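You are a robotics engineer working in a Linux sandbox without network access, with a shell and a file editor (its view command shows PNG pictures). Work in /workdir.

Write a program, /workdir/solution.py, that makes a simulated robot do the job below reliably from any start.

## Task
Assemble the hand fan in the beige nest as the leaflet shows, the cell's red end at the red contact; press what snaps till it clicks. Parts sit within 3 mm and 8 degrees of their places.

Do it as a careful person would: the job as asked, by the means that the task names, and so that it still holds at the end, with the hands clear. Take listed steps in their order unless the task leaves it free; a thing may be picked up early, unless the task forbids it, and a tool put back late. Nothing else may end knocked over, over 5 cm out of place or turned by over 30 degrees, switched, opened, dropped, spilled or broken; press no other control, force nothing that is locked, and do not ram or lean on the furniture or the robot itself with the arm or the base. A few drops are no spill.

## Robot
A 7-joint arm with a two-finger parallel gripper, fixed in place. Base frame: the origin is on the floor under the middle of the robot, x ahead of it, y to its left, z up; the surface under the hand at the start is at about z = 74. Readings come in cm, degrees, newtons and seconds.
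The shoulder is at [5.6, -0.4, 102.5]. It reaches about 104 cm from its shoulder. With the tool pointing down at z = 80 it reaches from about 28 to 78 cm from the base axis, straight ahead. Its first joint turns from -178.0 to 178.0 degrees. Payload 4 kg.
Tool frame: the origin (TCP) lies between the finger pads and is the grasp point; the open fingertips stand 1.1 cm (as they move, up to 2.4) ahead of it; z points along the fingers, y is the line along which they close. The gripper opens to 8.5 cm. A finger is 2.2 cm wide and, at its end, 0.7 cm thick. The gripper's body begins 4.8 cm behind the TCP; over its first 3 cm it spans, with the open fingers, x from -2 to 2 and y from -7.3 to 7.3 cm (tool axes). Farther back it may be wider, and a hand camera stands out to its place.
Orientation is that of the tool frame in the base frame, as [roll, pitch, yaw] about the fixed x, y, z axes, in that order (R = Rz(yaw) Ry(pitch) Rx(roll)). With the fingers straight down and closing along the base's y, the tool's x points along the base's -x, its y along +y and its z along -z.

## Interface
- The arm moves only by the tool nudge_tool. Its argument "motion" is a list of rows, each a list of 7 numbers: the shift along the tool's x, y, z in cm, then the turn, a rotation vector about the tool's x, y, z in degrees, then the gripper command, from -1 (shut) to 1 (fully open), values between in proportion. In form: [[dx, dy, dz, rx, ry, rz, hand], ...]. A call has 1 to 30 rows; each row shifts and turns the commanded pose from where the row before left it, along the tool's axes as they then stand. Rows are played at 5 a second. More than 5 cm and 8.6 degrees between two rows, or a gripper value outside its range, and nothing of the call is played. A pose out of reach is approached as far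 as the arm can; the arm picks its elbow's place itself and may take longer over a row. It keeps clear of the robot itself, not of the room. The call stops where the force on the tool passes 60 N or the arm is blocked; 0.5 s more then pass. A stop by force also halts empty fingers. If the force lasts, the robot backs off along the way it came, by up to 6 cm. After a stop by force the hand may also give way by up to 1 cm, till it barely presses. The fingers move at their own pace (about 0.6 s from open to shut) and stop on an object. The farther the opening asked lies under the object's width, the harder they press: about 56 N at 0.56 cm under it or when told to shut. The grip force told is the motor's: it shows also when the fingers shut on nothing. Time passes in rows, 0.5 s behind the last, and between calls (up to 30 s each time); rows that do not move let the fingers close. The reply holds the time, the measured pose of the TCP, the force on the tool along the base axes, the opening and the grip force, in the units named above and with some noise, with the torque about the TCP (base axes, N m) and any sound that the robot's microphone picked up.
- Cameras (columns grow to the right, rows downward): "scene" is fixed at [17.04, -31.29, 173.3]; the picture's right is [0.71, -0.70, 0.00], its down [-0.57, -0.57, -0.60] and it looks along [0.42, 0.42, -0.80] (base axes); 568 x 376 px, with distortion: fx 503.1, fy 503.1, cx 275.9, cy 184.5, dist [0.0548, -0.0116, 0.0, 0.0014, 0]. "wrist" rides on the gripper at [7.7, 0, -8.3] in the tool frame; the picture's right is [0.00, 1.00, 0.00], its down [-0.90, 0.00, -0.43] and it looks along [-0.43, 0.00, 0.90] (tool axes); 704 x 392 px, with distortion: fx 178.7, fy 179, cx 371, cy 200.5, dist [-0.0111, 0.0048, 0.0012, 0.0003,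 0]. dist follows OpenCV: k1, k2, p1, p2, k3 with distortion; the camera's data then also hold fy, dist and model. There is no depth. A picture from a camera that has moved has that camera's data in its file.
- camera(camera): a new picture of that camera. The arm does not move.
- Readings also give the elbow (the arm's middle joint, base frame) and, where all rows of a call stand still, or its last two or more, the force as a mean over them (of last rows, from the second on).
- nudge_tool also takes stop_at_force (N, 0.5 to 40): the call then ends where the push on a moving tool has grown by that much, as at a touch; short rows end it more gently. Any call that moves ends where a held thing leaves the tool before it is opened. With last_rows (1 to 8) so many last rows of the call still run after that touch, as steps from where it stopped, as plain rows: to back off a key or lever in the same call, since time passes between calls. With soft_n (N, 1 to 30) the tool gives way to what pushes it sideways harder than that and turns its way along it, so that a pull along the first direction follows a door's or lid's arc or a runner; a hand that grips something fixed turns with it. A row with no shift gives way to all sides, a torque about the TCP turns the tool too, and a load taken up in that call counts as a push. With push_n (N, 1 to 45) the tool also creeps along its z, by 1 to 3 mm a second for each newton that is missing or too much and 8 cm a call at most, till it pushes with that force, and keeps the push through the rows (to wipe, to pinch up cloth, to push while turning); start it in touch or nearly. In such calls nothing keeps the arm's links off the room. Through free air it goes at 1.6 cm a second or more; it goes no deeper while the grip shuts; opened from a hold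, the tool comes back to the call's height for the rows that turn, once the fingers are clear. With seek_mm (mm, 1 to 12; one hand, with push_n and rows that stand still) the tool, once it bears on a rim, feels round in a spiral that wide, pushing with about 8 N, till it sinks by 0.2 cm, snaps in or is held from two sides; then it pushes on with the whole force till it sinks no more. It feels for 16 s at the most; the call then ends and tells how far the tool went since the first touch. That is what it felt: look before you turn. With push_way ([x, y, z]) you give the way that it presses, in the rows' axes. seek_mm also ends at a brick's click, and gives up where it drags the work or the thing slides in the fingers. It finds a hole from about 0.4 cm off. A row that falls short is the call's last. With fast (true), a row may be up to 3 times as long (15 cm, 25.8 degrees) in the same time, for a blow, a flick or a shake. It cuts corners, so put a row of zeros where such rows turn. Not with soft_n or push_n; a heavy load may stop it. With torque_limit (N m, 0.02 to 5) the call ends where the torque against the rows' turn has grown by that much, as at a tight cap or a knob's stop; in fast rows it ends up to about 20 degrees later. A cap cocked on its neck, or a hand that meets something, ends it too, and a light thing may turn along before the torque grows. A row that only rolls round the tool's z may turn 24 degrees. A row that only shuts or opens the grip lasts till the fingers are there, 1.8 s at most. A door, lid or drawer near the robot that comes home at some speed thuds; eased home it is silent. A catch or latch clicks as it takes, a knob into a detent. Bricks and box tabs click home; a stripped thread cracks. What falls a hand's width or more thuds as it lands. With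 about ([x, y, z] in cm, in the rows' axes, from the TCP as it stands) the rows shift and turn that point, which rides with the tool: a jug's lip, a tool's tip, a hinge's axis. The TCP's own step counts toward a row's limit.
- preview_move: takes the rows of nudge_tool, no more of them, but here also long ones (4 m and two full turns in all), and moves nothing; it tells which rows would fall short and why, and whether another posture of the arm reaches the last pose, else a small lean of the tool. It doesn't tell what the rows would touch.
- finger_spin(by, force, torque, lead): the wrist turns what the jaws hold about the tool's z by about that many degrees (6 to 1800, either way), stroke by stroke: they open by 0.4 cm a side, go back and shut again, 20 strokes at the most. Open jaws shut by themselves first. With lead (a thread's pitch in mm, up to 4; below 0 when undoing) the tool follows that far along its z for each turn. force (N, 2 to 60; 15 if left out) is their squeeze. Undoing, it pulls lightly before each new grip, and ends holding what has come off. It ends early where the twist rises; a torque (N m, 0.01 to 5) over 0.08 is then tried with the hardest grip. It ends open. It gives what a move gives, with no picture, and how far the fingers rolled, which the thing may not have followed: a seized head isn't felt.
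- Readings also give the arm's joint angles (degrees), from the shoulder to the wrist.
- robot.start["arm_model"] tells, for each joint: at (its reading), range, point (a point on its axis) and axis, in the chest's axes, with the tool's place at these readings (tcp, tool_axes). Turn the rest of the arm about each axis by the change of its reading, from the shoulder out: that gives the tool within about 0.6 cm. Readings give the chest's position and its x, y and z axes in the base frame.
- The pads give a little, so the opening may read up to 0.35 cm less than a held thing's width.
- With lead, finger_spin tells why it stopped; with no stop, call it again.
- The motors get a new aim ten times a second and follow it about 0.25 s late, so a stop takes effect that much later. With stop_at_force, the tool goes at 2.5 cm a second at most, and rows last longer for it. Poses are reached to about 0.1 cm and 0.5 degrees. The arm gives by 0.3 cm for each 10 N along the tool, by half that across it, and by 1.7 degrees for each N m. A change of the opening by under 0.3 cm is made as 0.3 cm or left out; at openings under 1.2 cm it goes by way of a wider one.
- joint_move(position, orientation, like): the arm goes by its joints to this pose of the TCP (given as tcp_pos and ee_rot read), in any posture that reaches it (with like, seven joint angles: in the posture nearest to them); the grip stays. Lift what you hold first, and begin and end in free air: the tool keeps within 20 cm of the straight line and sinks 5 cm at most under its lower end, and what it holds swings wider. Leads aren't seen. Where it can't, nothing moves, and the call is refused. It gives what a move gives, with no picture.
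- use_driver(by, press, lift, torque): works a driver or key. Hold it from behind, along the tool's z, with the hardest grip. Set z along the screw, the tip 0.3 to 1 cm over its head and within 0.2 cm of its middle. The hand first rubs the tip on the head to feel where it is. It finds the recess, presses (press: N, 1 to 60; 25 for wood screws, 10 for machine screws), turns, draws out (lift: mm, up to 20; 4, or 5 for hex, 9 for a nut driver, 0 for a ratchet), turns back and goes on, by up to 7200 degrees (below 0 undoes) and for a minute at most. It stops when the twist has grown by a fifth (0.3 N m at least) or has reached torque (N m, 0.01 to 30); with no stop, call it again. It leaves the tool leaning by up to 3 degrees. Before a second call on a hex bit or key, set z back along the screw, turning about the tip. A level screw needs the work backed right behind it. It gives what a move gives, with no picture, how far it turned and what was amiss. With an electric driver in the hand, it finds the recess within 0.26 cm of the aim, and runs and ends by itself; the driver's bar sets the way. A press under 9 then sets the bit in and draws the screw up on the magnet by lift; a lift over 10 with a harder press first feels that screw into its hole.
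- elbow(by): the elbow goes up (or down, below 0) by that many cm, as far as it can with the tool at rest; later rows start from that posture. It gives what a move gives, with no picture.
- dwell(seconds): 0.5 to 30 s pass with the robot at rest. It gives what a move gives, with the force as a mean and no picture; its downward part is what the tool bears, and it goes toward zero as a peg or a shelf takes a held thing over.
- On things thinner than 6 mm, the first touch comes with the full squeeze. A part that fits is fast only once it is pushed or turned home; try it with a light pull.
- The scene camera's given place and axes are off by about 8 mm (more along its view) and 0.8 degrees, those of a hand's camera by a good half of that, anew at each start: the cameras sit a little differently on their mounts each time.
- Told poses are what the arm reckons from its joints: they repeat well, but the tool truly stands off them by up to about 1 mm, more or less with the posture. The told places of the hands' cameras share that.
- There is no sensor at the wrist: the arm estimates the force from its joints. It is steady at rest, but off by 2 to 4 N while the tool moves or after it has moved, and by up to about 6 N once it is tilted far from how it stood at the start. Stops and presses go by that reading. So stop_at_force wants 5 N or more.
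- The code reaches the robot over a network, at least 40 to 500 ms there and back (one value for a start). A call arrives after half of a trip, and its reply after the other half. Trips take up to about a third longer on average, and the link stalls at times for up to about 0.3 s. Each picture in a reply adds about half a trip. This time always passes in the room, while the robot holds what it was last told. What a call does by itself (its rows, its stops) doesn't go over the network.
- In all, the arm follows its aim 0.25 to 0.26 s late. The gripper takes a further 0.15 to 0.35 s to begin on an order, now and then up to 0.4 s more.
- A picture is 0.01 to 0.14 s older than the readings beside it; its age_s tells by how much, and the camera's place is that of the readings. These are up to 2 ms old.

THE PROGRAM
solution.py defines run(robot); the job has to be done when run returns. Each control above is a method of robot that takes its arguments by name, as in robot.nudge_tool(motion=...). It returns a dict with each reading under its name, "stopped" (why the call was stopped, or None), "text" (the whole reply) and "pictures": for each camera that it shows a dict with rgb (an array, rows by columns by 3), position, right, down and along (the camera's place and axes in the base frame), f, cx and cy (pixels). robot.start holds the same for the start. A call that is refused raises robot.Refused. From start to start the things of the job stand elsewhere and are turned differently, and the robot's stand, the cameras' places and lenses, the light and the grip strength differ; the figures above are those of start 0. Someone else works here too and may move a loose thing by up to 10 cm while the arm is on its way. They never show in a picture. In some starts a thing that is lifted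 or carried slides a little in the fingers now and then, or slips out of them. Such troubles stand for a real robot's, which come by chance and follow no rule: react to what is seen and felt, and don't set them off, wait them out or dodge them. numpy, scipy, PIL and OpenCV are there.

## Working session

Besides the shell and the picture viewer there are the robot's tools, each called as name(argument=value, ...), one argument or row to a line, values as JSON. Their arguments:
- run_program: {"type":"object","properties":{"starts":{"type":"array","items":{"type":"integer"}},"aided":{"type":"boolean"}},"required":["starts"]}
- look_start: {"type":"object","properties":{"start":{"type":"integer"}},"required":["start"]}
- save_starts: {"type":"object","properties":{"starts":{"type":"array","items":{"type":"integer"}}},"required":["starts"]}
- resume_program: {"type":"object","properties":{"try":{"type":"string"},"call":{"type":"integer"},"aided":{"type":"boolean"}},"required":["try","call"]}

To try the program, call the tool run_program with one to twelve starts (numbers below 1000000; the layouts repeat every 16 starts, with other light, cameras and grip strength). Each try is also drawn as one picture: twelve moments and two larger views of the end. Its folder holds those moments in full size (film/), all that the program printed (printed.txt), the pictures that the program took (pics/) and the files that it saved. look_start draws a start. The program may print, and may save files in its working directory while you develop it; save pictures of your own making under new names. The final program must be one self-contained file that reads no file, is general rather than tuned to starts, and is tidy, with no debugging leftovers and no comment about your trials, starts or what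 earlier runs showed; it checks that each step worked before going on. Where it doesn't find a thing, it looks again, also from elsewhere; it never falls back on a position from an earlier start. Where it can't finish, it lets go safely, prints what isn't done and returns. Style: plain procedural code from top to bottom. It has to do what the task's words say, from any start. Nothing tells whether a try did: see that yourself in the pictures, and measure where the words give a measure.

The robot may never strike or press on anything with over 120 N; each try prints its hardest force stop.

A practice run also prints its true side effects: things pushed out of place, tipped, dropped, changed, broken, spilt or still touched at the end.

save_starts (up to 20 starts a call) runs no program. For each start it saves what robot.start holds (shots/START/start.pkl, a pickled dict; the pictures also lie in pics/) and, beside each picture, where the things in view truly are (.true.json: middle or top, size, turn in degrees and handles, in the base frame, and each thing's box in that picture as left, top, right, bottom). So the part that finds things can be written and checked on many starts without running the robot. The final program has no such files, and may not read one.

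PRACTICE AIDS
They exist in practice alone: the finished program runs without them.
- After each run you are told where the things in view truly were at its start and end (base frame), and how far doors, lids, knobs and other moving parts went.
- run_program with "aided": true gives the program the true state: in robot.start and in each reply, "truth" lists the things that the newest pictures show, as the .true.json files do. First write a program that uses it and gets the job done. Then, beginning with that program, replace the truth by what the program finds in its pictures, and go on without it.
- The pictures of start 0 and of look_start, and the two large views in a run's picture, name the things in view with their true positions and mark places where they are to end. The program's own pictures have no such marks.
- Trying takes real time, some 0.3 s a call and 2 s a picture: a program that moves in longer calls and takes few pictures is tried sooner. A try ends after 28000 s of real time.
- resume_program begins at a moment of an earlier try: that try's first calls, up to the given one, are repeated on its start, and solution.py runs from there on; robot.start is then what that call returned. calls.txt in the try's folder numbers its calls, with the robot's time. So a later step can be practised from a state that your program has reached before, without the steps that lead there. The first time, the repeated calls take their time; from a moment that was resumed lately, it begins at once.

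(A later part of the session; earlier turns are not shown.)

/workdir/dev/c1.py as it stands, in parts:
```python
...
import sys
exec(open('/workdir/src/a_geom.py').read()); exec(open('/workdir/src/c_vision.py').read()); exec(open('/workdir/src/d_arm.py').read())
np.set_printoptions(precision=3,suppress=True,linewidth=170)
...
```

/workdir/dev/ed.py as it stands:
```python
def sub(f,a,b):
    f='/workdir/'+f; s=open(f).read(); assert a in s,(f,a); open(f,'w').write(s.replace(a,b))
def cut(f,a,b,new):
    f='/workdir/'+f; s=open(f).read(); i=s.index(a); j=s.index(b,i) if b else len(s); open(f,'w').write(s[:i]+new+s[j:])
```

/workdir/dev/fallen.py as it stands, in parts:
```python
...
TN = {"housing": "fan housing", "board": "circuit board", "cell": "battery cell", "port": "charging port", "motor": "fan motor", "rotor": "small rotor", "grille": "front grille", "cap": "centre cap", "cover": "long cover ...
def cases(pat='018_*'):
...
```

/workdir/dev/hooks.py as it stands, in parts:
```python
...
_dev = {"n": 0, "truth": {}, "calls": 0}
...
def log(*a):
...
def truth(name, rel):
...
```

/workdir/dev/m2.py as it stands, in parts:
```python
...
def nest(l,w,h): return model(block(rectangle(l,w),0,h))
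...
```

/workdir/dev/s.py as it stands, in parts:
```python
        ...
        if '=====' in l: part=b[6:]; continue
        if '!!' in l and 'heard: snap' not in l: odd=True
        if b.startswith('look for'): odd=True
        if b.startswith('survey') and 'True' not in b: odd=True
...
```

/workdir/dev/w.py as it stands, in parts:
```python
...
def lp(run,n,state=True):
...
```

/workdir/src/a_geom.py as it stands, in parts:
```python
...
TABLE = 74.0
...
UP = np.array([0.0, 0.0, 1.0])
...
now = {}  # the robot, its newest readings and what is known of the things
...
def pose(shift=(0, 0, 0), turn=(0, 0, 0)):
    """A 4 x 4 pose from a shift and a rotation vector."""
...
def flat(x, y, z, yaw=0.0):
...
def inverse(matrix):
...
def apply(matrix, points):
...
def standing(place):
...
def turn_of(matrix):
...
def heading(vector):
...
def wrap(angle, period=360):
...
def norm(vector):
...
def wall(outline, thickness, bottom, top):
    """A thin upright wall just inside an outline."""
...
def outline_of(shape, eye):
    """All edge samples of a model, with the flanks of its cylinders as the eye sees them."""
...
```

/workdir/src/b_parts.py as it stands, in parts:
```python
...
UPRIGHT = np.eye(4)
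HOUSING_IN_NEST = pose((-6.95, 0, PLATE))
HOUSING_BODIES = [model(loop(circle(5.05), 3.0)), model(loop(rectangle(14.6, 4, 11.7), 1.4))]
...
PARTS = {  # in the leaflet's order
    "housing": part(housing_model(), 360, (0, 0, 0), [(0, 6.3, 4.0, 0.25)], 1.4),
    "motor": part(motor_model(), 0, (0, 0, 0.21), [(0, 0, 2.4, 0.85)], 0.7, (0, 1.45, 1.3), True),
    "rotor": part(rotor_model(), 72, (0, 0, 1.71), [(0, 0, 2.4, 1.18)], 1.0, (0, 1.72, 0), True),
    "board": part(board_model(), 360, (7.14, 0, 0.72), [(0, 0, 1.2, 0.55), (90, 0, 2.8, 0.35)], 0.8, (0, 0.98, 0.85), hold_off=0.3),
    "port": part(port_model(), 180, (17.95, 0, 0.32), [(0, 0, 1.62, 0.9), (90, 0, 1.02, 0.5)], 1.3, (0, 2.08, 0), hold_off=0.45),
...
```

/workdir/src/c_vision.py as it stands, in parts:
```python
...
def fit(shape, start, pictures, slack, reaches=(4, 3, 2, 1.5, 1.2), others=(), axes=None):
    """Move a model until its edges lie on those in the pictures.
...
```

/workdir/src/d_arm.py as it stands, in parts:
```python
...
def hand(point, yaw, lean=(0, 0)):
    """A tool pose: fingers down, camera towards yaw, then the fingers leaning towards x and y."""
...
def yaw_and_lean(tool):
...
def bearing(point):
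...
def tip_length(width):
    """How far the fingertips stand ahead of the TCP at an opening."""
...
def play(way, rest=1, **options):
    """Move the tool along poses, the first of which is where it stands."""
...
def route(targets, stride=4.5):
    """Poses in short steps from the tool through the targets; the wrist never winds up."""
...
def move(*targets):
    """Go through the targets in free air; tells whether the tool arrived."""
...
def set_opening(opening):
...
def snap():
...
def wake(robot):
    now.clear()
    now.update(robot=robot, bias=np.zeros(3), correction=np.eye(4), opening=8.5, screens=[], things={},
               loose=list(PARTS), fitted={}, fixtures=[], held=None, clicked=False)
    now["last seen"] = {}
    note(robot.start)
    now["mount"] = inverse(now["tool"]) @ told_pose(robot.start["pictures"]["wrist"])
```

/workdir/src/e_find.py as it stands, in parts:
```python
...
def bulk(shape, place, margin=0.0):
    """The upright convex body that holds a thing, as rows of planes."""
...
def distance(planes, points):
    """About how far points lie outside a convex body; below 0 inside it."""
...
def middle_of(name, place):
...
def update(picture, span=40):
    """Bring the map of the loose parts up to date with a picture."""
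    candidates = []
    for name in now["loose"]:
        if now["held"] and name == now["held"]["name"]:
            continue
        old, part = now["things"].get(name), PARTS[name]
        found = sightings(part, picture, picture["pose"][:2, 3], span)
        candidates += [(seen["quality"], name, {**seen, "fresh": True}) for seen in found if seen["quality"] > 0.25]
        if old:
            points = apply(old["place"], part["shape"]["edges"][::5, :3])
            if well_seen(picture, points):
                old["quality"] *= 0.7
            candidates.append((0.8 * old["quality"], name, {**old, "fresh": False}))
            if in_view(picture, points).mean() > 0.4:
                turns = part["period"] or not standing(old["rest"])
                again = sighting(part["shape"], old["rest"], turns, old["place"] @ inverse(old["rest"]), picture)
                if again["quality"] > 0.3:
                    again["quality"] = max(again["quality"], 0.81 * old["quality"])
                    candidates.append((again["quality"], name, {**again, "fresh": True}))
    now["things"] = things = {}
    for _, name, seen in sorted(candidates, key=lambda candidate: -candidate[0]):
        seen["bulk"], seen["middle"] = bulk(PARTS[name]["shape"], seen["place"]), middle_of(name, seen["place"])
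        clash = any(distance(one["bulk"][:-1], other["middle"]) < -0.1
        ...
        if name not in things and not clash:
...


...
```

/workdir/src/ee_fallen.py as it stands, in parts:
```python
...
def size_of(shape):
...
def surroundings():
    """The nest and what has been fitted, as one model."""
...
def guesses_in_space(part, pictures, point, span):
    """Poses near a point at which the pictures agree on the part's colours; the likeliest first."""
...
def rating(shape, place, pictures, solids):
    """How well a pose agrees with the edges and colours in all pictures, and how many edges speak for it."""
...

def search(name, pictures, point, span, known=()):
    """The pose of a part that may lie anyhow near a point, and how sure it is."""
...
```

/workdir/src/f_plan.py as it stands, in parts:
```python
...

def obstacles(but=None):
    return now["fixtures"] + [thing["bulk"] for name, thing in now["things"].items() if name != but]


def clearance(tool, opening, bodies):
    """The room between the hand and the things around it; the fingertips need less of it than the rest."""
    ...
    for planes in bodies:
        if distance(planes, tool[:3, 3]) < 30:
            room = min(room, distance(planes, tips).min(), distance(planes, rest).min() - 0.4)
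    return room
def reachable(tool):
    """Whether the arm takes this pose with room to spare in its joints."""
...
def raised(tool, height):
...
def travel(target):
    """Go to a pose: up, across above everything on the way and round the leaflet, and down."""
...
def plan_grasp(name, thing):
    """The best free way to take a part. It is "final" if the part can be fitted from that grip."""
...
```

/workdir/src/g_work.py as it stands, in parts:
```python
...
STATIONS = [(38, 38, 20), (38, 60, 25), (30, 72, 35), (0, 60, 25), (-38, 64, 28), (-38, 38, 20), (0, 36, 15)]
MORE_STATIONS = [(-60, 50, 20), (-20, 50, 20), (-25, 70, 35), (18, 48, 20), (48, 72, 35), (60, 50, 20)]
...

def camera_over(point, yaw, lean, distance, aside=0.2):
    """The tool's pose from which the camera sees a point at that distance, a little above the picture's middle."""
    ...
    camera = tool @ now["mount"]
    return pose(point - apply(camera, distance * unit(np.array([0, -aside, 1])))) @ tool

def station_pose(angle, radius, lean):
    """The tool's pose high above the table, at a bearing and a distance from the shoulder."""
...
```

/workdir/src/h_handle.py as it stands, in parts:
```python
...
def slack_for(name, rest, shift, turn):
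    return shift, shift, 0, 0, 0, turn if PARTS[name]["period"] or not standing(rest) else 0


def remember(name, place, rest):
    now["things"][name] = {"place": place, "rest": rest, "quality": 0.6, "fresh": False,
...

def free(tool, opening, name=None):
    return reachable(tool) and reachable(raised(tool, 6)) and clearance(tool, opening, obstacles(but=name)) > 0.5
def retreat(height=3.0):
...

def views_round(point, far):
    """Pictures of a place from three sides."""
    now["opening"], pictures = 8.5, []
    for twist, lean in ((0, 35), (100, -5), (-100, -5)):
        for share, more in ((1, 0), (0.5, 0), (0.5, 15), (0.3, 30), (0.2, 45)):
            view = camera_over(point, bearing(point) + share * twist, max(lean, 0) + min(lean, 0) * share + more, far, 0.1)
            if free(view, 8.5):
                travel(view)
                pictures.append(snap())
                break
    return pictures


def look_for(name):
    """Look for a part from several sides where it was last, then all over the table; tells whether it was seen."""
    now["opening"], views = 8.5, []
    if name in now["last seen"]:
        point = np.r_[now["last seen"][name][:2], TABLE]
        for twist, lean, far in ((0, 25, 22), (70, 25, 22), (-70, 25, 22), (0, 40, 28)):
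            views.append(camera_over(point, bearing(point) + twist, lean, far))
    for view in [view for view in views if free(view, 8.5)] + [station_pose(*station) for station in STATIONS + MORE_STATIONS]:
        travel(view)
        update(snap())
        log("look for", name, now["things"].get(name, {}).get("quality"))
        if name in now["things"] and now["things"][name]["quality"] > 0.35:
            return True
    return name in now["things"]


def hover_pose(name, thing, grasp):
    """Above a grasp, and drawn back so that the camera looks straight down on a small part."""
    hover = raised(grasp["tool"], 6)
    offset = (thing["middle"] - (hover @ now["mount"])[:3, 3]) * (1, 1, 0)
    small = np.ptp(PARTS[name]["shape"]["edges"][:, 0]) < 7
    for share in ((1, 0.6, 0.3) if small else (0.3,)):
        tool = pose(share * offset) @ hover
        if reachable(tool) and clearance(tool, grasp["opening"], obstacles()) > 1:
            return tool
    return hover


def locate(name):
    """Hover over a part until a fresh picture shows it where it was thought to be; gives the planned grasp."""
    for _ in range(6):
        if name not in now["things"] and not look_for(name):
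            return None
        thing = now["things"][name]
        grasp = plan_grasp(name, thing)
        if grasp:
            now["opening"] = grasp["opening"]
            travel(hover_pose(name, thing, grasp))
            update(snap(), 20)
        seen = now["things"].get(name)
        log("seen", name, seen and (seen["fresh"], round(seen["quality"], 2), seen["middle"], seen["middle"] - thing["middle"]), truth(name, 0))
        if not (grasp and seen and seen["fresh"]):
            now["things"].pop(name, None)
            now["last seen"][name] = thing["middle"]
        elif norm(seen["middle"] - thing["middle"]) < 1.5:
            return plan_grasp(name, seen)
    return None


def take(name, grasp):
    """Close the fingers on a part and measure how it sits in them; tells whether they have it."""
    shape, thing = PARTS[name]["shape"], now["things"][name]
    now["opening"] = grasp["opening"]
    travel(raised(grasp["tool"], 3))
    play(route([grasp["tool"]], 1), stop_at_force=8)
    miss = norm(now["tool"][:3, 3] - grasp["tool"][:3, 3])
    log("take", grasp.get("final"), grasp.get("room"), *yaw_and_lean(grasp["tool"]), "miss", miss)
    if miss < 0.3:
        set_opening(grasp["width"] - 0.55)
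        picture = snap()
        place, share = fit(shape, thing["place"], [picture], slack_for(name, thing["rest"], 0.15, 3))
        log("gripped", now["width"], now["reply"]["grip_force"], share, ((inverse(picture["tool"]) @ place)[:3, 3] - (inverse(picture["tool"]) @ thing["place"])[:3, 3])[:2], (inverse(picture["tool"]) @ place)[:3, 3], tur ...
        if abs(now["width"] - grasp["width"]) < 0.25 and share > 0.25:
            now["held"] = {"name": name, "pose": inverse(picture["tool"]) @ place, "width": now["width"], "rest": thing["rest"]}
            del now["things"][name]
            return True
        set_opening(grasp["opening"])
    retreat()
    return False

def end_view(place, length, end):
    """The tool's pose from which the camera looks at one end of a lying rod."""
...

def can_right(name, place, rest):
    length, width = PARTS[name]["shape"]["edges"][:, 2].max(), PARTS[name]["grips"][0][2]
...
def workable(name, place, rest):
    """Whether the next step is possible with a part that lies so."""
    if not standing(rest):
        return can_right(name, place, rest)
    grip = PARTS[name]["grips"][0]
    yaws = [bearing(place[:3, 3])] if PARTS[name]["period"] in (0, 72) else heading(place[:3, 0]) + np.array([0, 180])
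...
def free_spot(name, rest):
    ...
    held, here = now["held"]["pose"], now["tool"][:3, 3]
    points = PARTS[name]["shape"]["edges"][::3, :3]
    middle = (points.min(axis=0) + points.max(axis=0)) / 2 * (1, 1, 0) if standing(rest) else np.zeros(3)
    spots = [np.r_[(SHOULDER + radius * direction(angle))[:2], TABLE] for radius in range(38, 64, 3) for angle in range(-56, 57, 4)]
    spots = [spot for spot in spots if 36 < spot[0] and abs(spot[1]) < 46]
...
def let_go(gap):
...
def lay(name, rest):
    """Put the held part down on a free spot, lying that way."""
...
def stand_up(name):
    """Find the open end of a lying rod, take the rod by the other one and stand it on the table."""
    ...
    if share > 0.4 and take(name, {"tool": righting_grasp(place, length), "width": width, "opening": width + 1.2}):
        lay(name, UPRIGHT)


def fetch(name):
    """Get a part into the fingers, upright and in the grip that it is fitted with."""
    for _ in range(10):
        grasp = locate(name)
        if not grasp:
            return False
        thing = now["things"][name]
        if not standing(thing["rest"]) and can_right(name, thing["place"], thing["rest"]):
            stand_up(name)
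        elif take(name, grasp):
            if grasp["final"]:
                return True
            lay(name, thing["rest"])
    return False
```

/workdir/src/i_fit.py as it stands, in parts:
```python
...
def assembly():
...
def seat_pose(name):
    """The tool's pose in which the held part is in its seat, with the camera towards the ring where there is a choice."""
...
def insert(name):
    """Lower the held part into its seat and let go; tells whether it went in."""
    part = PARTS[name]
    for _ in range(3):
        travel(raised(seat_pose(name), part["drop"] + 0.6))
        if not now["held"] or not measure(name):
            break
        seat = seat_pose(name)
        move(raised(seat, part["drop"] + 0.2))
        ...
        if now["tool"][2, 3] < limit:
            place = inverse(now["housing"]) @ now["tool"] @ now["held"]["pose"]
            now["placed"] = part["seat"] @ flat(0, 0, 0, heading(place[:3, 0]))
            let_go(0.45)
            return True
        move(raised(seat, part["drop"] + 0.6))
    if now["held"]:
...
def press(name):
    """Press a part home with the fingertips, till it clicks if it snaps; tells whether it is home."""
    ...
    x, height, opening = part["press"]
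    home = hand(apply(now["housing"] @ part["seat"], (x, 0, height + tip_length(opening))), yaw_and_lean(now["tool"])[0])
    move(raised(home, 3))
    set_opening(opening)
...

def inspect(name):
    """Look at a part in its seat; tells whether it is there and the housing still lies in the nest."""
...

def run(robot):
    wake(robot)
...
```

View /workdir/pics/t.png

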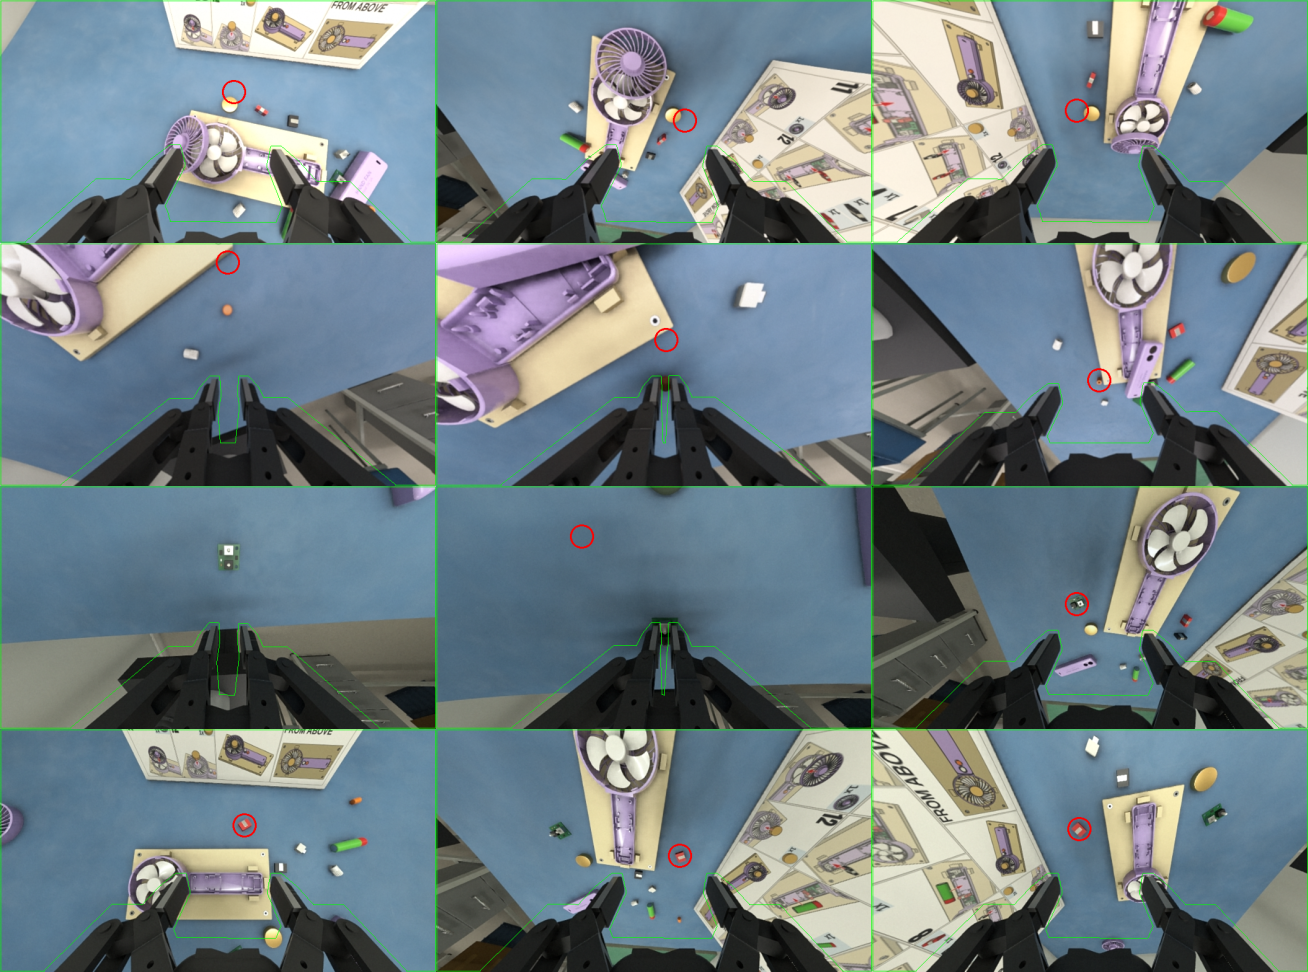

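```bash
cd /workdir && python3 - <<'EOF'
exec(open('dev/ed.py').read())
F='src/ee_fallen.py'
cut(F,'def search(name',None,'''def varied(places, centre, quota):
    """The poses in their order, but only so many for any one spot."""
    kept, middles = [], np.zeros((0, 3))
    for place in places:
        if np.sum(norm(middles - apply(place, centre)) < 2.5) < quota:
            kept.append(place)
            middles = np.vstack([middles, apply(place, centre)])
    return kept


def search(name, pictures, point, span):
    """The likeliest poses of a part that may lie anyhow near a point."""
    shape, solids = PARTS[name]["shape"], surroundings()["solids"]
    centre = shape["edges"][:, :3].mean(axis=0)
    places = guesses_in_space(PARTS[name], pictures, point, span)
    for quota, count, reaches, others in ((70, 180, (5, 3), []), (10, 24, (4, 3, 2, 1.5, 1.2), [(solids, UPRIGHT)])):
        places = [fit(shape, place, pictures, (0.5, 0.5, 0.5, 15, 15, 15), reaches, others, pose(apply(place, centre)))[0]
                  for place in varied(places, centre, quota)[:count]]
        places.sort(key=lambda place: -rating(shape, place, pictures, solids)[1])
    return varied(places, centre, 1)


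def settled(name, place, pictures):
    """How sure a found pose is, the pose, and the way the part rests if it lies plainly on the table."""
    shape, rest, solids = PARTS[name]["shape"], PARTS[name]["rests"][-1][0], surroundings()["solids"]
    level = flat(0, 0, TABLE, heading(place[:3, 0 if standing(rest) else 2])) @ rest
    level = pose((middle_of(name, place) - middle_of(name, level)) * (1, 1, 0)) @ level
    level = fit(shape, level, pictures, (0.3, 0.3, 0, 0, 0, 5), (3, 2, 1.5, 1.2), [(solids, UPRIGHT)])[0]
    (quality, score), (level_quality, level_score) = (rating(shape, one, pictures, solids) for one in (place, level))
    if name == "cell":
        place = max((place @ pose(0.9 * UP, (roll, 0, 0)) @ pose(-0.9 * UP) for roll in range(-90, 91, 2)), key=lambda one: one[2, 2])
    if level_score > 0.9 * score and abs(level[2, 2] - place[2, 2]) < 0.3:
        return level_quality, level, rest
    return quality, place, None


''')
P='src/f_plan.py'
cut(P,'def obstacles(','def clearance','''def obstacles(but=None, closely=False):
    """The bodies to keep clear of; what has been fitted counts as a whole, or closely, wall by wall."""
    built = surroundings()["solids"] if closely else now["built"]
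    return now["fixtures"] + built + [thing["bulk"] for name, thing in now["things"].items() if name != but]


''')
open('/workdir/'+P,'a').write('''def pinches(points, floors):
    """The ways that the pads can close along y on a part's outline, both given in the tool's axes.

    floors are up directions in which the fingertips have to stay above the part's lowest point.
    Gives the cost, the place of the TCP and the width for each.
    """
    x, y, z = points.T
    for side in x.mean() + np.arange(-4, 4.1, 0.4):
        near, inner = np.abs(x - side) < 1.35, np.abs(x - side) < 0.85
        deepest = min((up @ (side + edge, 0, 0) - (points @ up).min() - 0.15 - 1.5 * abs(up[1])) / -up[2] for up in floors for edge in (-1.1, 1.1))
        for front in deepest - np.arange(0, 1.7, 0.2):
            between = y[near & (z < front + 0.25)]
            if not len(between) or not 0.6 < np.ptp(between) < 6.5 or abs(between.min() + between.max()) > 0.15:
                continue
            width = np.ptp(between)
            faces = [points[inner & (z < front - 0.1) & (sign * y > width / 2 - 0.1)] for sign in (-1, 1)]
            if all(len(face) > 2 for face in faces):
                depth = min(front - face[:, 2].min() for face in faces)
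                yield 4 * abs(side - x.mean()) + 50 * max(0, 0.7 - depth), (side, 0, front - tip_length(width)), width


def plan_rescue(name, place):
    """The best way to take a part that lies askew, and how to set it down: in its plain way, or as near to that as one move goes."""
    part, choices = PARTS[name], []
    wanted = 0 if standing(part["rests"][-1][0]) else 90
    downs = [hand((0, 0, 0), 0, (lean, 0)) for lean in sorted(range(-32, 61, 2), key=abs)]
    for spin in range(0, 360, 15 if part["period"] < 180 else 90):
        for angle in range(0, 360, 10):
            grip = flat(0, 0, 0, spin) @ pose(turn=(0, angle, 0))
            axes = (place @ grip)[:3, :3]
            if abs(axes[2, 1]) > 0.6 or axes[2, 2] > -0.46 or axes[2, 0] < -0.55:
                continue
            misses = [abs(np.degrees(np.arccos(np.clip(down[2, :3] @ grip[2, :3], -1, 1))) - wanted) for down in downs]
            down, left = downs[np.argmin(np.round(misses))], min(misses)
            points = apply(inverse(grip), outline_of(part["shape"], -100 * grip[:3, 2])[:, :3])
            rest = down @ inverse(grip)
            rest = pose(-apply(down, points).min(axis=0) * UP - apply(down, points).mean(axis=0) * (1, 1, 0)) @ rest
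            cost = 1.5 * left + 20 * (left > 5) + 15 * (2 + axes[2, 2] + down[2, 2]) + 30 * abs(axes[2, 1])
            choices += [(cost + more, place @ grip @ pose(point), width, rest, left) for more, point, width in pinches(points, (axes[2], down[2, :3]))]
    bodies, best = obstacles(but=name, closely=True), None
    for cost, tool, width, rest, left in sorted(choices, key=lambda choice: choice[0]):
        if best and cost > best["cost"]:
            break
        cost += sum(40 / (1 + (norm(turn_of(inverse(old) @ tool)) / 20) ** 2 + norm(old[:3, 3] - tool[:3, 3]) ** 2) for old in now["missed"])
        if (not best or cost < best["cost"]) and reachable(tool) and reachable(raised(tool, 6)):
            for gap in (1.2, 0.7):
                room = clearance(tool, width + gap, bodies)
                total = cost + 10 * (gap < 1) + 100 * max(0, 0.3 - room)
                if room > 0.03 and (not best or total < best["cost"]):
                    best = {"cost": total, "tool": tool, "width": width, "opening": width + gap, "rest": rest, "left": left, "room": room}
    return best


''')
sub(P,'''        if distance(planes, tool[:3, 3]) < 30:''','''        if room > 0 and distance(planes, tool[:3, 3]) < 30 and planes[planes[:, 2].argmax(), 3] > 0:''') if 0 else None
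sub('src/d_arm.py','fitted={}, fixtures=[], held=None','fitted={}, fixtures=[], built=[], missed=[], held=None')
G='src/g_work.py'
sub(G,'distance, aside=0.2):','distance, aside=0.2, across=0.0):')
sub(G,'np.array([0, -aside, 1])','np.array([across, -aside, 1])')
H='src/h_handle.py'
cut(H,'def remember(','def free(','''def remember(name, place, rest, exact=False):
    """Put a part on the map; it has no rest if it lies askew."""
    now["things"][name] = {"place": place, "rest": rest, "quality": 0.6, "fresh": False, "exact": exact,
                           "bulk": bulk(PARTS[name]["shape"], place), "middle": middle_of(name, place)}


def forget(name):
    if name in now["things"]:
        now["last seen"][name] = now["things"].pop(name)["middle"]


''')
cut(H,'def views_round(','def hover_pose','''def views_round(point, far):
    """Pictures of a place from three sides."""
    now["opening"], pictures = 8.5, []
    for least, aside, across in ((10, 0.15, 0.45), (35, 0.25, 0), (10, 0.15, -0.45)):
        views = [camera_over(point, bearing(point), lean, far + more, aside, across) for more in (0, 5) for lean in range(least, 61, 5)]
        for view in views:
            if reachable(view) and clearance(view, 8.5, obstacles()) > 1:
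                travel(view)
                pictures.append(snap())
                break
    return pictures


def look_near(name, point):
    """Look for a part, however it may lie, round a point; gives the surest finding."""
    findings, wide = [(0, None, None)], views_round(point, 23)
    for rough in search(name, wide, point, 15)[:3] if wide else []:
        close = views_round(middle_of(name, rough), 17 + size_of(PARTS[name]["shape"]) / 8)
        findings += [settled(name, place, close) for place in search(name, close, middle_of(name, rough), 3)[:1]] if close else []
        log("look near", name, findings[-1][0], findings[-1][2] is None, describe(name, findings[-1][1]))
        if findings[-1][0] > 0.55:
            break
    return max(findings, key=lambda finding: finding[0])


def look_for(name):
    """Look for a part where it was last, then all over the table; tells whether it was found."""
    quality, place, rest = look_near(name, np.r_[now["last seen"][name][:2], TABLE + 1]) if name in now["last seen"] else (0, None, None)
    if quality < 0.45:
        now["opening"] = 8.5
        for station in STATIONS + MORE_STATIONS:
            travel(station_pose(*station))
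            update(snap())
            log("look for", name, now["things"].get(name, {}).get("quality"))
            if name in now["things"] and now["things"][name]["quality"] > 0.4:
                return True
    if quality > 0.25:
        remember(name, place, rest, exact=True)
    return name in now["things"]


''')
cut(H,'def locate(','def end_view','''def locate(name):
    """Hover over a part; if a fresh picture shows it where it was thought to be, gives the planned grasp."""
    thing = now["things"][name]
    grasp = plan_grasp(name, thing)
    if thing.pop("exact", False):
        return grasp
    if grasp:
        now["opening"] = grasp["opening"]
        travel(hover_pose(name, thing, grasp))
        update(snap(), 20)
    seen = now["things"].get(name)
    log("seen", name, seen and (seen["fresh"], round(seen["quality"], 2), seen["middle"], seen["middle"] - thing["middle"]), truth(name, 0))
    if not (grasp and seen and seen["fresh"]):
        now["things"][name] = thing
        forget(name)
    elif norm(seen["middle"] - thing["middle"]) < 1.5:
        return plan_grasp(name, seen)
    return None


def take(name, grasp):
    """Close the fingers on a part and measure how it sits in them; tells whether they have it."""
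    shape, thing = PARTS[name]["shape"], now["things"][name]
    now["opening"], now["clicked"] = grasp["opening"], False
    travel(grasp["tool"] @ pose((0, 0, -3)))
    play(route([grasp["tool"]], 1), stop_at_force=8)
    miss = norm(now["tool"][:3, 3] - grasp["tool"][:3, 3])
    log("take", grasp.get("final"), grasp.get("room"), *yaw_and_lean(grasp["tool"]), "miss", miss)
    if miss < 0.3:
        set_opening(max(0, grasp["width"] - 0.55))
        picture = snap()
        place, share = fit(shape, thing["place"], [picture], slack_for(name, thing["rest"], 0.15, 3))
        log("gripped", now["width"], now["reply"]["grip_force"], share, ((inverse(picture["tool"]) @ place)[:3, 3] - (inverse(picture["tool"]) @ thing["place"])[:3, 3])[:2], (inverse(picture["tool"]) @ place)[:3, 3], turn_of(inverse(thing["place"]) @ place).round(1))
        askew = thing["rest"] is None
        if abs(now["width"] - grasp["width"]) < 0.25 + 0.1 * askew and (askew or share > 0.25):
            now["held"] = {"name": name, "pose": inverse(picture["tool"]) @ (thing["place"] if askew else place),
                           "width": now["width"], "rest": grasp.get("rest", thing["rest"])}
            del now["things"][name]
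            return True
        set_opening(grasp["opening"])
    now["missed"].append(grasp["tool"])
    retreat()
    return False


''')
sub(H,'PARTS[name]["period"] or not standing(rest) else 0','PARTS[name]["period"] or rest is None or not standing(rest) else 0')
sub(H,'''    if not standing(rest):
        return can_right(name, place, rest)
''','''    if min(abs(rest[2, 2] - plain[2, 2]) for plain, _ in PARTS[name]["rests"]) > 0.1:
        rescue = plan_rescue(name, place)
        return bool(rescue) and rescue["left"] < 5
    if not standing(rest):
        return can_right(name, place)
''')
sub(H,'def can_right(name, place, rest):','def can_right(name, place):')
sub(H,'''    points = PARTS[name]["shape"]["edges"][::3, :3]
    middle = (points.min(axis=0) + points.max(axis=0)) / 2 * (1, 1, 0) if standing(rest) else np.zeros(3)
''','''    middle = middle_of(name, rest) * (1, 1, 0)
''')
cut(H,'def fetch(',None,'''def fetch(name):
    """One step towards holding a part upright, in the grip that it is fitted with; tells whether it is held so."""
    thing = now["things"][name]
    if thing["rest"] is None:
        grasp = plan_rescue(name, thing["place"])
        log("rescue", grasp and {k: round(float(grasp[k]), 2) for k in ("cost", "width", "opening", "left", "room")})
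        if grasp and take(name, grasp):
            lay(name, grasp["rest"])
        forget(name)
        return False
    grasp = locate(name)
    if not grasp:
        return False
    thing = now["things"][name]
    if not standing(thing["rest"]) and can_right(name, thing["place"]):
        stand_up(name)
    elif take(name, grasp):
        if grasp["final"]:
            return True
        lay(name, thing["rest"])
    return False


''')
I='src/i_fit.py'
sub(I,'''    part = PARTS[name]
    for _ in range(3):
        travel(raised(seat_pose''','''    part = PARTS[name]
    x, y, _ = apply(inverse(now["housing"] @ part["seat"]), (now["tool"] @ now["held"]["pose"])[:3, 3])
    if now["fitted"] and abs(x) > 1.5 * abs(y):
        travel(pose(np.sign(y) * 9 * now["housing"][:3, 1]) @ raised(seat_pose(name), part["drop"] + 0.6))
    for _ in range(3 if now["held"] else 0):
        travel(raised(seat_pose''')
sub(I,'''            place = inverse(now["housing"]) @ now["tool"] @ now["held"]["pose"]
            now["placed"] = part["seat"] @ flat(0, 0, 0, heading(place[:3, 0]))
            let_go(0.45)
            return True
''','''            turn = heading((inverse(now["housing"]) @ now["tool"] @ now["held"]["pose"])[:3, 0])
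            let_go(0.45)
            remember(name, now["housing"] @ part["seat"] @ flat(0, 0, 0, turn), None)
            return
''')
sub(I,'''        lay(name, UPRIGHT)
    return False
''','''        lay(name, UPRIGHT)


def seated(name, place):
    """Whether a part at this pose is in its seat, or just short of it."""
    off = inverse(now["housing"] @ PARTS[name]["seat"]) @ place
    straight = PARTS[name]["period"] < 180 or abs(wrap(heading(off[:3, 0]), PARTS[name]["period"])) < 8
    return straight and off[2, 2] > 0.98 and norm(off[:2, 3]) < 0.3 and abs(off[2, 3]) < 0.45
''')
sub(I,'''Lower the held part into its seat and let go; tells whether it went in."""''','''Lower the held part into its seat and let go; if it does not go in, lay it down again."""''')
cut(I,'def inspect(','def run(','''def inspect(name, expected):
    """Look at a part in its seat; gives its place in the housing, if it is there and the housing still lies in the nest."""
    shape, now["opening"] = PARTS[name]["shape"], 5
    travel(camera_over(middle_of(name, expected), yaw_and_lean(now["tool"])[0], 0, 17, 0.1))
    picture = snap()
    place, share = fit(shape, expected, [picture], slack_for(name, UPRIGHT, 0.2, 3), others=[(assembly()["solids"], now["housing"])])
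    housing = place
    if now["fitted"]:
        housing = fit(assembly(), now["housing"], [picture], (0.1, 0.1, 0, 0, 0, 0.5), (3, 2, 1.5, 1.2), [(shape["solids"], place)])[0]
    off = inverse(now["nest"] @ HOUSING_IN_NEST) @ housing
    log("SEATED", name, share, 0, ((inverse(housing) @ place)[:3, 3] - PARTS[name]["seat"][:3, 3])[:2], wrap(heading((inverse(housing) @ place)[:3, 0]), 180), "housing", off[:2, 3], heading(off[:3, 0]), truth(name, 1))
    if share < 0.35 or norm(off[:3, 3]) > 0.3:
        return None
    now["housing"] = housing
    return inverse(housing) @ place if seated(name, place) else None


def install(name):
    """Fetch a part, fit it, press it home and check it; tells whether that is done."""
    part, presses, now["missed"] = PARTS[name], 0, []
    for _ in range(30):
        if name not in now["things"] and not look_for(name):
            return False
        place = now["things"][name]["place"]
        if presses < 2 and seated(name, place):
            presses += 1
            forget(name)
            place = now["housing"] @ part["seat"] @ flat(0, 0, 0, heading((inverse(now["housing"]) @ place)[:3, 0]))
            place = inspect(name, place) if not part["press"] or press(name) else None
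            if place is not None:
                now["loose"].remove(name)
                now["fitted"][name] = place
                now["built"] += [bulk(body, now["housing"] @ place) for body in (HOUSING_BODIES if name == "housing" else [part["shape"]])]
                return True
        elif fetch(name):
            presses = 0
            insert(name)
    return False


''')
sub(I,'''    home = hand(apply(now["housing"] @ part["seat"], (x, 0, height + tip_length(opening))), yaw_and_lean(now["tool"])[0])
    move(raised(home, 3))''','''    home = hand(apply(now["housing"] @ part["seat"], (x, 0, height + tip_length(opening))), heading(-now["housing"][:3, 0]))
    travel(raised(home, 3))''')
sub('src/e_find.py','candidates.append((0.8 * old["quality"], name, {**old, "fresh": False}))','candidates.append((0.8 * old["quality"], name, {**old, "fresh": False, "exact": False}))')
open('/workdir/dev/hooks.py','a').write('''
def describe(name, p):
    if p is None: return ""
    t = _dev["truth"].get(TN[name]); m = middle_of(name, p)
    return f"at {apply(inverse(now['housing']), m).round(1)} tilt {np.degrees(np.arccos(np.clip(p[2, 2], -1, 1))):.0f}" + (f" TRUE d {norm(m - t['centre']):.1f} tilt {t['tilt']}" + (" (old)" if t["call"] != _dev["calls"] else "") if t else "")
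''')
EOF
grep -n "lean\b" src/i_fit.py | head -3; ./mk.sh dev/hooks.py; cat > dev/t.py <<'EOF'
exec(open('/workdir/dev/fallen.py').read())
for i,(run,n,name) in enumerate(cases()):
    if i%2!=int(sys.argv[1]): continue
    P=[lp(run,k) for k in range(n-2,n+1)]; t=P[-1]['truth'][TN[name]]; c=np.array(t['centre'])
    now['built']=now['fixtures'][8:]; now['fixtures']=now['fixtures'][:8]; now['missed']=[]
    now['things']={k:v for k,v in now['things'].items() if k!=name}
    r=search(name,P,c,3)
    if not r: continue
    q,p,rest=settled(name,r[0],P); t0=time.time(); g=plan_rescue(name,p)
    print(name[:5].ljust(5),run[-2:],n,'T',str(t['tilt']).ljust(3),f"q{q:.2f} d{norm(middle_of(name,p)-c):.1f} tilt{np.degrees(np.arccos(np.clip(p[2,2],-1,1))):4.0f}",'askew' if rest is None else 'plain',g and ' '.join(f'{k[0]}{g[k]:.2f}' for k in ('cost','width','opening','left','room')),g and f"lean{norm(yaw_and_lean(g['tool'])[1]):.0f}",f'{time.time()-t0:.0f}s',flush=True)
EOF
export OMP_NUM_THREADS=1 OPENBLAS_NUM_THREADS=1; (python3 dev/t.py 0 > /tmp/a0 2>&1 & python3 dev/t.py 1 > /tmp/a1 2>&1; wait); cat /tmp/a0 /tmp/a1 | sort
```

```text
102:    travel(camera_over(middle_of(name, expected), yaw_and_lean(now["tool"])[0], 0, 17, 0.1))
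black 20 48 T 90  q0.92 d0.1 tilt  90 askew c53.71 w2.40 o3.10 l0.00 r0.15 lean30 0s
black 23 61 T 0   q0.83 d0.1 tilt   0 plain c1.60 w2.40 o3.60 l0.00 r0.35 lean0 1s
black 24 55 T 90  q0.88 d0.1 tilt  91 askew c80.25 w2.40 o3.10 l20.00 r0.30 lean11 0s
board 20 34 T 0   q0.73 d0.1 tilt   0 plain c7.25 w2.03 o3.23 l0.00 r1.10 lean0 0s
board 23 41 T 130 q0.24 d1.3 tilt 121 askew c90.32 w2.90 o4.10 l40.00 r2.21 lean22 0s
board 24 36 T 0   q0.79 d0.1 tilt   0 plain c7.25 w2.03 o3.23 l0.00 r2.83 lean0 0s
cap   20 119 T 0   q0.71 d3.0 tilt   0 plain c0.00 w3.28 o4.48 l0.00 r0.45 lean0 1s
cap   23 125 T 180 q0.88 d0.1 tilt 178 askew c165.23 w3.30 o4.50 l88.00 r0.82 lean59 1s
cap   24 132 T 180 q0.88 d0.2 tilt 180 askew c164.99 w3.30 o4.50 l88.00 r0.83 lean60 1s
cell  20 64 T 127 q0.88 d0.1 tilt  16 askew c1.56 w1.80 o3.00 l0.00 r0.30 lean4 0s
cell  23 76 T 14  q0.76 d0.2 tilt   1 askew c0.33 w6.30 o7.50 l0.00 r1.00 lean1 0s
cell  24 74 T 30  q0.80 d0.2 tilt   1 askew c0.14 w1.80 o3.00 l0.00 r1.85 lean1 0s
cover 20 70 T 5   q0.86 d0.1 tilt   7 askew c3.99 w4.00 o5.20 l0.00 r1.32 lean7 0s
cover 23 83 T 15  q0.67 d0.2 tilt  13 askew c7.13 w3.93 o5.13 l0.00 r0.44 lean13 0s
cover 24 82 T 14  q0.77 d0.2 tilt  14 askew c7.41 w3.93 o5.13 l0.00 r0.48 lean14 0s
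grill 23 117 T 24  q0.78 d0.2 tilt  23 askew c8.97 w2.38 o3.58 l0.00 r2.11 lean23 1s
grill 24 125 T 28  q0.83 d0.1 tilt  28 askew c10.03 w2.38 o3.58 l0.00 r0.76 lean28 1s
key   23 97 T 180 q0.83 d0.2 tilt 179 askew c26.46 w1.18 o2.38 l0.00 r0.43 lean31 0s
key   24 98 T 14  q0.89 d0.1 tilt 162 askew c17.01 w1.18 o2.38 l0.00 r1.79 lean22 0s
knob  23 111 T 90  q0.82 d0.1 tilt  87 askew c46.74 w1.40 o2.60 l0.00 r0.05 lean13 2s
knob  24 114 T 0   q0.82 d0.1 tilt   2 askew c41.40 w1.40 o2.60 l0.00 r0.21 lean61 1s
port  20 41 T 0   q0.76 d0.1 tilt   1 askew c0.29 w1.02 o2.22 l0.00 r0.61 lean1 0s
port  23 48 T 90  q0.37 d0.2 tilt  88 askew c30.01 w1.62 o2.82 l0.00 r0.35 lean59 0s
port  24 44 T 90  q0.80 d0.1 tilt  88 askew c26.47 w1.62 o2.82 l0.00 r1.29 lean28 0s
red c 20 55 T 0   q0.81 d0.1 tilt   0 plain c0.00 w2.40 o3.60 l0.00 r0.60 lean0 0s
red c 23 68 T 90  q0.74 d0.2 tilt  90 askew c51.81 w2.40 o3.60 l0.00 r0.06 lean30 0s
red c 24 63 T 90  q0.94 d0.2 tilt  93 askew c93.99 w2.40 o3.60 l40.00 r1.74 lean7 0s
```

```bash
cd /workdir && python3 - <<'EOF'
exec(open('dev/ed.py').read())
P='src/f_plan.py'
sub(P,'''                yield 4 * abs(side - x.mean()) + 50 * max(0, 0.7 - depth), (side, 0, front - tip_length(width)), width''',
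'''                spread = min(norm(np.ptp(face, axis=0)) for face in faces)
                cost = width + 4 * abs(side - x.mean()) + 60 * max(0, 0.45 - depth) + 15 * max(0, 0.9 - depth) + 30 * max(0, 1.2 - spread)
                yield cost, (side, 0, front - tip_length(width)), width''')
sub(P,'range(-32, 61, 2)','range(-38, 61, 2)')
sub(P,'axes[2, 0] < -0.55','axes[2, 0] < -0.65')
sub('src/ee_fallen.py','''    if level_score > 0.9 * score and abs(level[2, 2] - place[2, 2]) < 0.3:
        return level_quality, level, rest''','''    tilt = abs(np.diff(np.degrees(np.arccos(np.clip((level[2, 2], place[2, 2]), -1, 1))))[0])
    if (tilt < 20 and level_score > 0.9 * score) or (tilt < 4 and norm(middle_of(name, place) - middle_of(name, level)) < 0.2):
        return max(quality, level_quality), level, rest''')
sub('src/h_handle.py','''            if name in now["things"] and now["things"][name]["quality"] > 0.4:
                return True
''','''            seen = now["things"].get(name)
            if seen and seen["quality"] > 0.4:
                if quality > 0.2 and norm(seen["middle"] - middle_of(name, place)) < 3:
                    break
                return True
''')
sub('src/h_handle.py','if quality > 0.25:\n        remember','if quality > 0.2:\n        remember')
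sub('src/i_fit.py','''        lay(name, UPRIGHT)

''','''        lay(name, UPRIGHT)
        forget(name)

''')
open('/workdir/dev/hooks.py','a').write('''
_install2 = install
def install(name):
    if _install2(name): return True
    log("FAILED", name); print("FAILED", name)
    if not SKIP or name == "housing": return False
    if now["held"]: lay(name, now["held"]["rest"])
    now["things"].pop(name, None); now["loose"].remove(name); return True
SKIP = True
''')
open('/workdir/dev/drop.py','a').write('''
_install3 = install
def install(name):
    _rnd.seed(name + str(now["robot"].start["tcp_pos"]))
    _dev["armed"] = _rnd.uniform(0, 15) if _rnd.random() < 0.7 else None
    return _install3(name)
''')
sub('dev/s.py',"if b.startswith('look for'): odd=True","if b.startswith(('look','rescue','DROP','FAIL')): odd=True")
sub('dev/s.py',"if '!!' in l and","if '!!' in l and 'held thing left' not in l and")
EOF
./mk.sh dev/hooks.py dev/drop.py
```

```text
(no output)
```

run_program(
  starts=[22,25,26,27],
  aided=true,
)

```text
start 22: the program ran to its end; ended at 5040 s after 2370 calls; force stops 0; side effects: none; picture: runs/019_start22/film.png
truly, at the start (base frame, cm): fan housing middle [37.7, 24.4, 75.5], turned 128.0 degrees; circuit board middle [44.0, -36.0, 74.9], turned 112.0 degrees; red contact middle [62.9, -9.6, 74.9], turned 88.0 degrees; black contact middle [65.3, -5.3, 74.9], turned 113.0 degrees; battery cell middle [71.5, -17.9, 74.9], turned -21.0 degrees; charging port middle [51.1, -23.0, 75.0], turned -38.0 degrees; fan motor middle [60.4, 39.5, 75.2], turned 38.0 degrees; small rotor middle [63.1, 24.7, 74.8], turned 43.0 degrees; front grille middle [71.0, 52.9, 75.0], turned -19.0 degrees; centre cap middle [53.3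, -12.5, 74.6], turned -85.0 degrees; long cover middle [41.3, -3.1, 74.8], turned -60.0 degrees; speed knob middle [43.7, -13.8, 74.7], turned -25.0 degrees; power key middle [41.0, -24.4, 74.6], turned 107.0 degrees
truly, at the end (base frame, cm): fan housing middle [53.8, 5.9, 76.7], turned -90.0 degrees; fan motor middle [72.7, 14.0, 75.2], turned -169.0 degrees; small rotor middle [53.8, 12.7, 76.8], turned -152.0 degrees; front grille middle [53.7, 12.9, 78.9], turned 37.0 degrees; centre cap middle [53.7, 12.9, 79.6], turned -52.0 degrees; long cover middle [53.8, 0.8, 77.1], turned -90.0 degrees; speed knob middle [53.7, 6.5, 77.9], turned 114.0 degrees; power key middle [53.8, 4.8, 77.7], turned 101.0 degrees; leaflet middle [87.5, 5.9, 87.3], turned -90.0 degrees
FAILED motor
FAILED rotor
The fan is assembled.

start 25: the program ran to its end; ended at 2718 s after 1345 calls; force stops 0; side effects: none; picture: runs/019_start25/film.png
truly, at the start (base frame, cm): fan housing middle [39.8, 13.8, 75.5], turned -79.0 degrees; circuit board middle [79.6, -20.9, 74.9], turned 74.0 degrees; red contact middle [62.6, 7.6, 74.9], turned -115.0 degrees; black contact middle [61.1, -7.3, 74.9], turned 14.0 degrees; battery cell middle [43.8, -3.5, 74.9], turned -136.0 degrees; charging port middle [55.8, -25.0, 75.0], turned -77.0 degrees; fan motor middle [55.1, 49.1, 75.2], turned -1.0 degrees; small rotor middle [56.7, 37.7, 74.8], turned -57.0 degrees; front grille middle [85.4, 45.7, 75.0], turned -56.0 degrees; centre cap middle [43.8, 40.9, 74.6], turned -9.0 degrees; long cover middle [39.2, -18.0, 74.8], turned -160.0 degrees; speed knob middle [61.4, -23.0, 74.7], turned -147.0 degrees; power key middle [48.2, -9.2, 74.6], turned -168.0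 degrees
truly, at the end (base frame, cm): fan housing middle [53.9, 10.9, 76.7], turned -90.0 degrees; circuit board middle [53.9, 10.7, 76.8], turned -90.0 degrees; red contact middle [53.9, 8.5, 76.4], turned 89.0 degrees; black contact middle [58.3, -7.4, 74.3], turned -2.0 degrees; small rotor middle [53.9, 18.0, 77.8], turned -14.0 degrees; front grille middle [53.9, 17.9, 78.9], turned 59.0 degrees; centre cap middle [53.9, 17.9, 79.6], turned 79.0 degrees; long cover middle [53.9, 5.8, 77.1], turned -90.0 degrees; speed knob middle [53.8, 11.6, 77.9], turned 43.0 degrees; power key middle [44.8, -2.2, 74.6], turned -175.0 degrees; leaflet middle [84.6, 4.4, 87.3], turned -85.0 degrees
FAILED black contact
FAILED key
The fan is assembled.

start 26: the program ran to its end; ended at 12436 s after 5654 calls; force stops 2, the hardest at 85 N; side effects: none; picture: runs/019_start26/film.png
truly, at the start (base frame, cm): fan housing middle [43.4, 28.6, 75.5], turned 84.0 degrees; circuit board middle [70.1, -34.7, 74.9], turned 172.0 degrees; red contact middle [71.8, -12.2, 74.9], turned -45.0 degrees; black contact middle [62.7, -11.5, 74.9], turned -148.0 degrees; battery cell middle [59.2, -41.9, 74.9], turned 95.0 degrees; charging port middle [40.4, -20.5, 75.0], turned 41.0 degrees; fan motor middle [63.3, -30.6, 75.2], turned 73.0 degrees; small rotor middle [56.0, 13.4, 74.8], turned -80.0 degrees; front grille middle [87.7, 15.6, 75.0], turned -82.0 degrees; centre cap middle [71.0, 16.4, 74.6], turned -31.0 degrees; long cover middle [43.1, -38.1, 74.8], turned -67.0 degrees; speed knob middle [68.5, -28.2, 74.7], turned -115.0 degrees; power key middle [67.6, -3.1, 74.6], turned 12.0 degrees
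truly, at the end (base frame, cm): fan housing middle [53.8, -9.2, 76.7], turned -90.0 degrees; circuit board middle [53.9, -9.3, 76.8], turned -91.0 degrees; black contact middle [61.7, -9.7, 74.3], turned -171.0 degrees; battery cell middle [53.9, -14.7, 76.5], turned -90.0 degrees; charging port middle [42.9, -22.7, 75.0], turned -116.0 degrees; fan motor middle [61.8, -4.3, 74.9], turned -144.0 degrees; small rotor middle [54.0, -2.1, 76.8], turned -84.0 degrees; front grille middle [53.9, -2.2, 78.9], turned 14.0 degrees; centre cap middle [42.7, -7.8, 76.4], turned 95.0 degrees; long cover middle [41.3, -13.0, 74.8], turned 101.0 degrees; speed knob middle [68.5, -28.2, 74.7], turned -115.0 degrees; power key middle [41.0, -13.1, 76.3], turned -169.0 degrees; leaflet middle [85.7, -13.4, 87.3], turned -93.0 degrees
FAILED motor
FAILED rotor
FAILED port
FAILED black contact
FAILED red contact
FAILED cover
FAILED key
FAILED knob
FAILED cap
The fan is assembled.

start 27: the program ran to its end; ended at 2326 s after 1170 calls; force stops 0; side effects: none; picture: runs/019_start27/film.png
truly, at the start (base frame, cm): fan housing middle [55.6, 47.5, 75.5], turned 76.0 degrees; circuit board middle [70.0, -11.5, 74.9], turned -177.0 degrees; red contact middle [73.7, 10.2, 74.9], turned -7.0 degrees; black contact middle [69.2, 3.5, 74.9], turned -32.0 degrees; battery cell middle [45.9, 3.5, 74.9], turned -78.0 degrees; charging port middle [53.0, -9.4, 75.0], turned 77.0 degrees; fan motor middle [66.7, 52.1, 75.2], turned -11.0 degrees; small rotor middle [70.4, 39.8, 74.8], turned -76.0 degrees; front grille middle [80.2, 58.8, 75.0], turned 28.0 degrees; centre cap middle [43.8, 18.0, 74.6], turned 143.0 degrees; long cover middle [56.5, -2.5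, 74.8], turned 6.0 degrees; speed knob middle [78.6, 1.3, 74.7], turned -65.0 degrees; power key middle [73.5, -5.1, 74.6], turned -48.0 degrees
truly, at the end (base frame, cm): fan housing middle [58.8, 15.9, 76.7], turned -90.0 degrees; red contact middle [63.5, 18.4, 75.5], turned 29.0 degrees; small rotor middle [58.9, 22.9, 77.8], turned -48.0 degrees; front grille middle [58.8, 22.9, 78.9], turned 86.0 degrees; centre cap middle [58.8, 22.9, 79.6], turned -153.0 degrees; long cover middle [58.8, 10.8, 77.1], turned -90.0 degrees; speed knob middle [58.8, 16.6, 77.9], turned -50.0 degrees; power key middle [58.8, 14.9, 77.7], turned 26.0 degrees; leaflet middle [91.5, 23.0, 87.3], turned -90.0 degrees
FAILED red contact
The fan is assembled.
```

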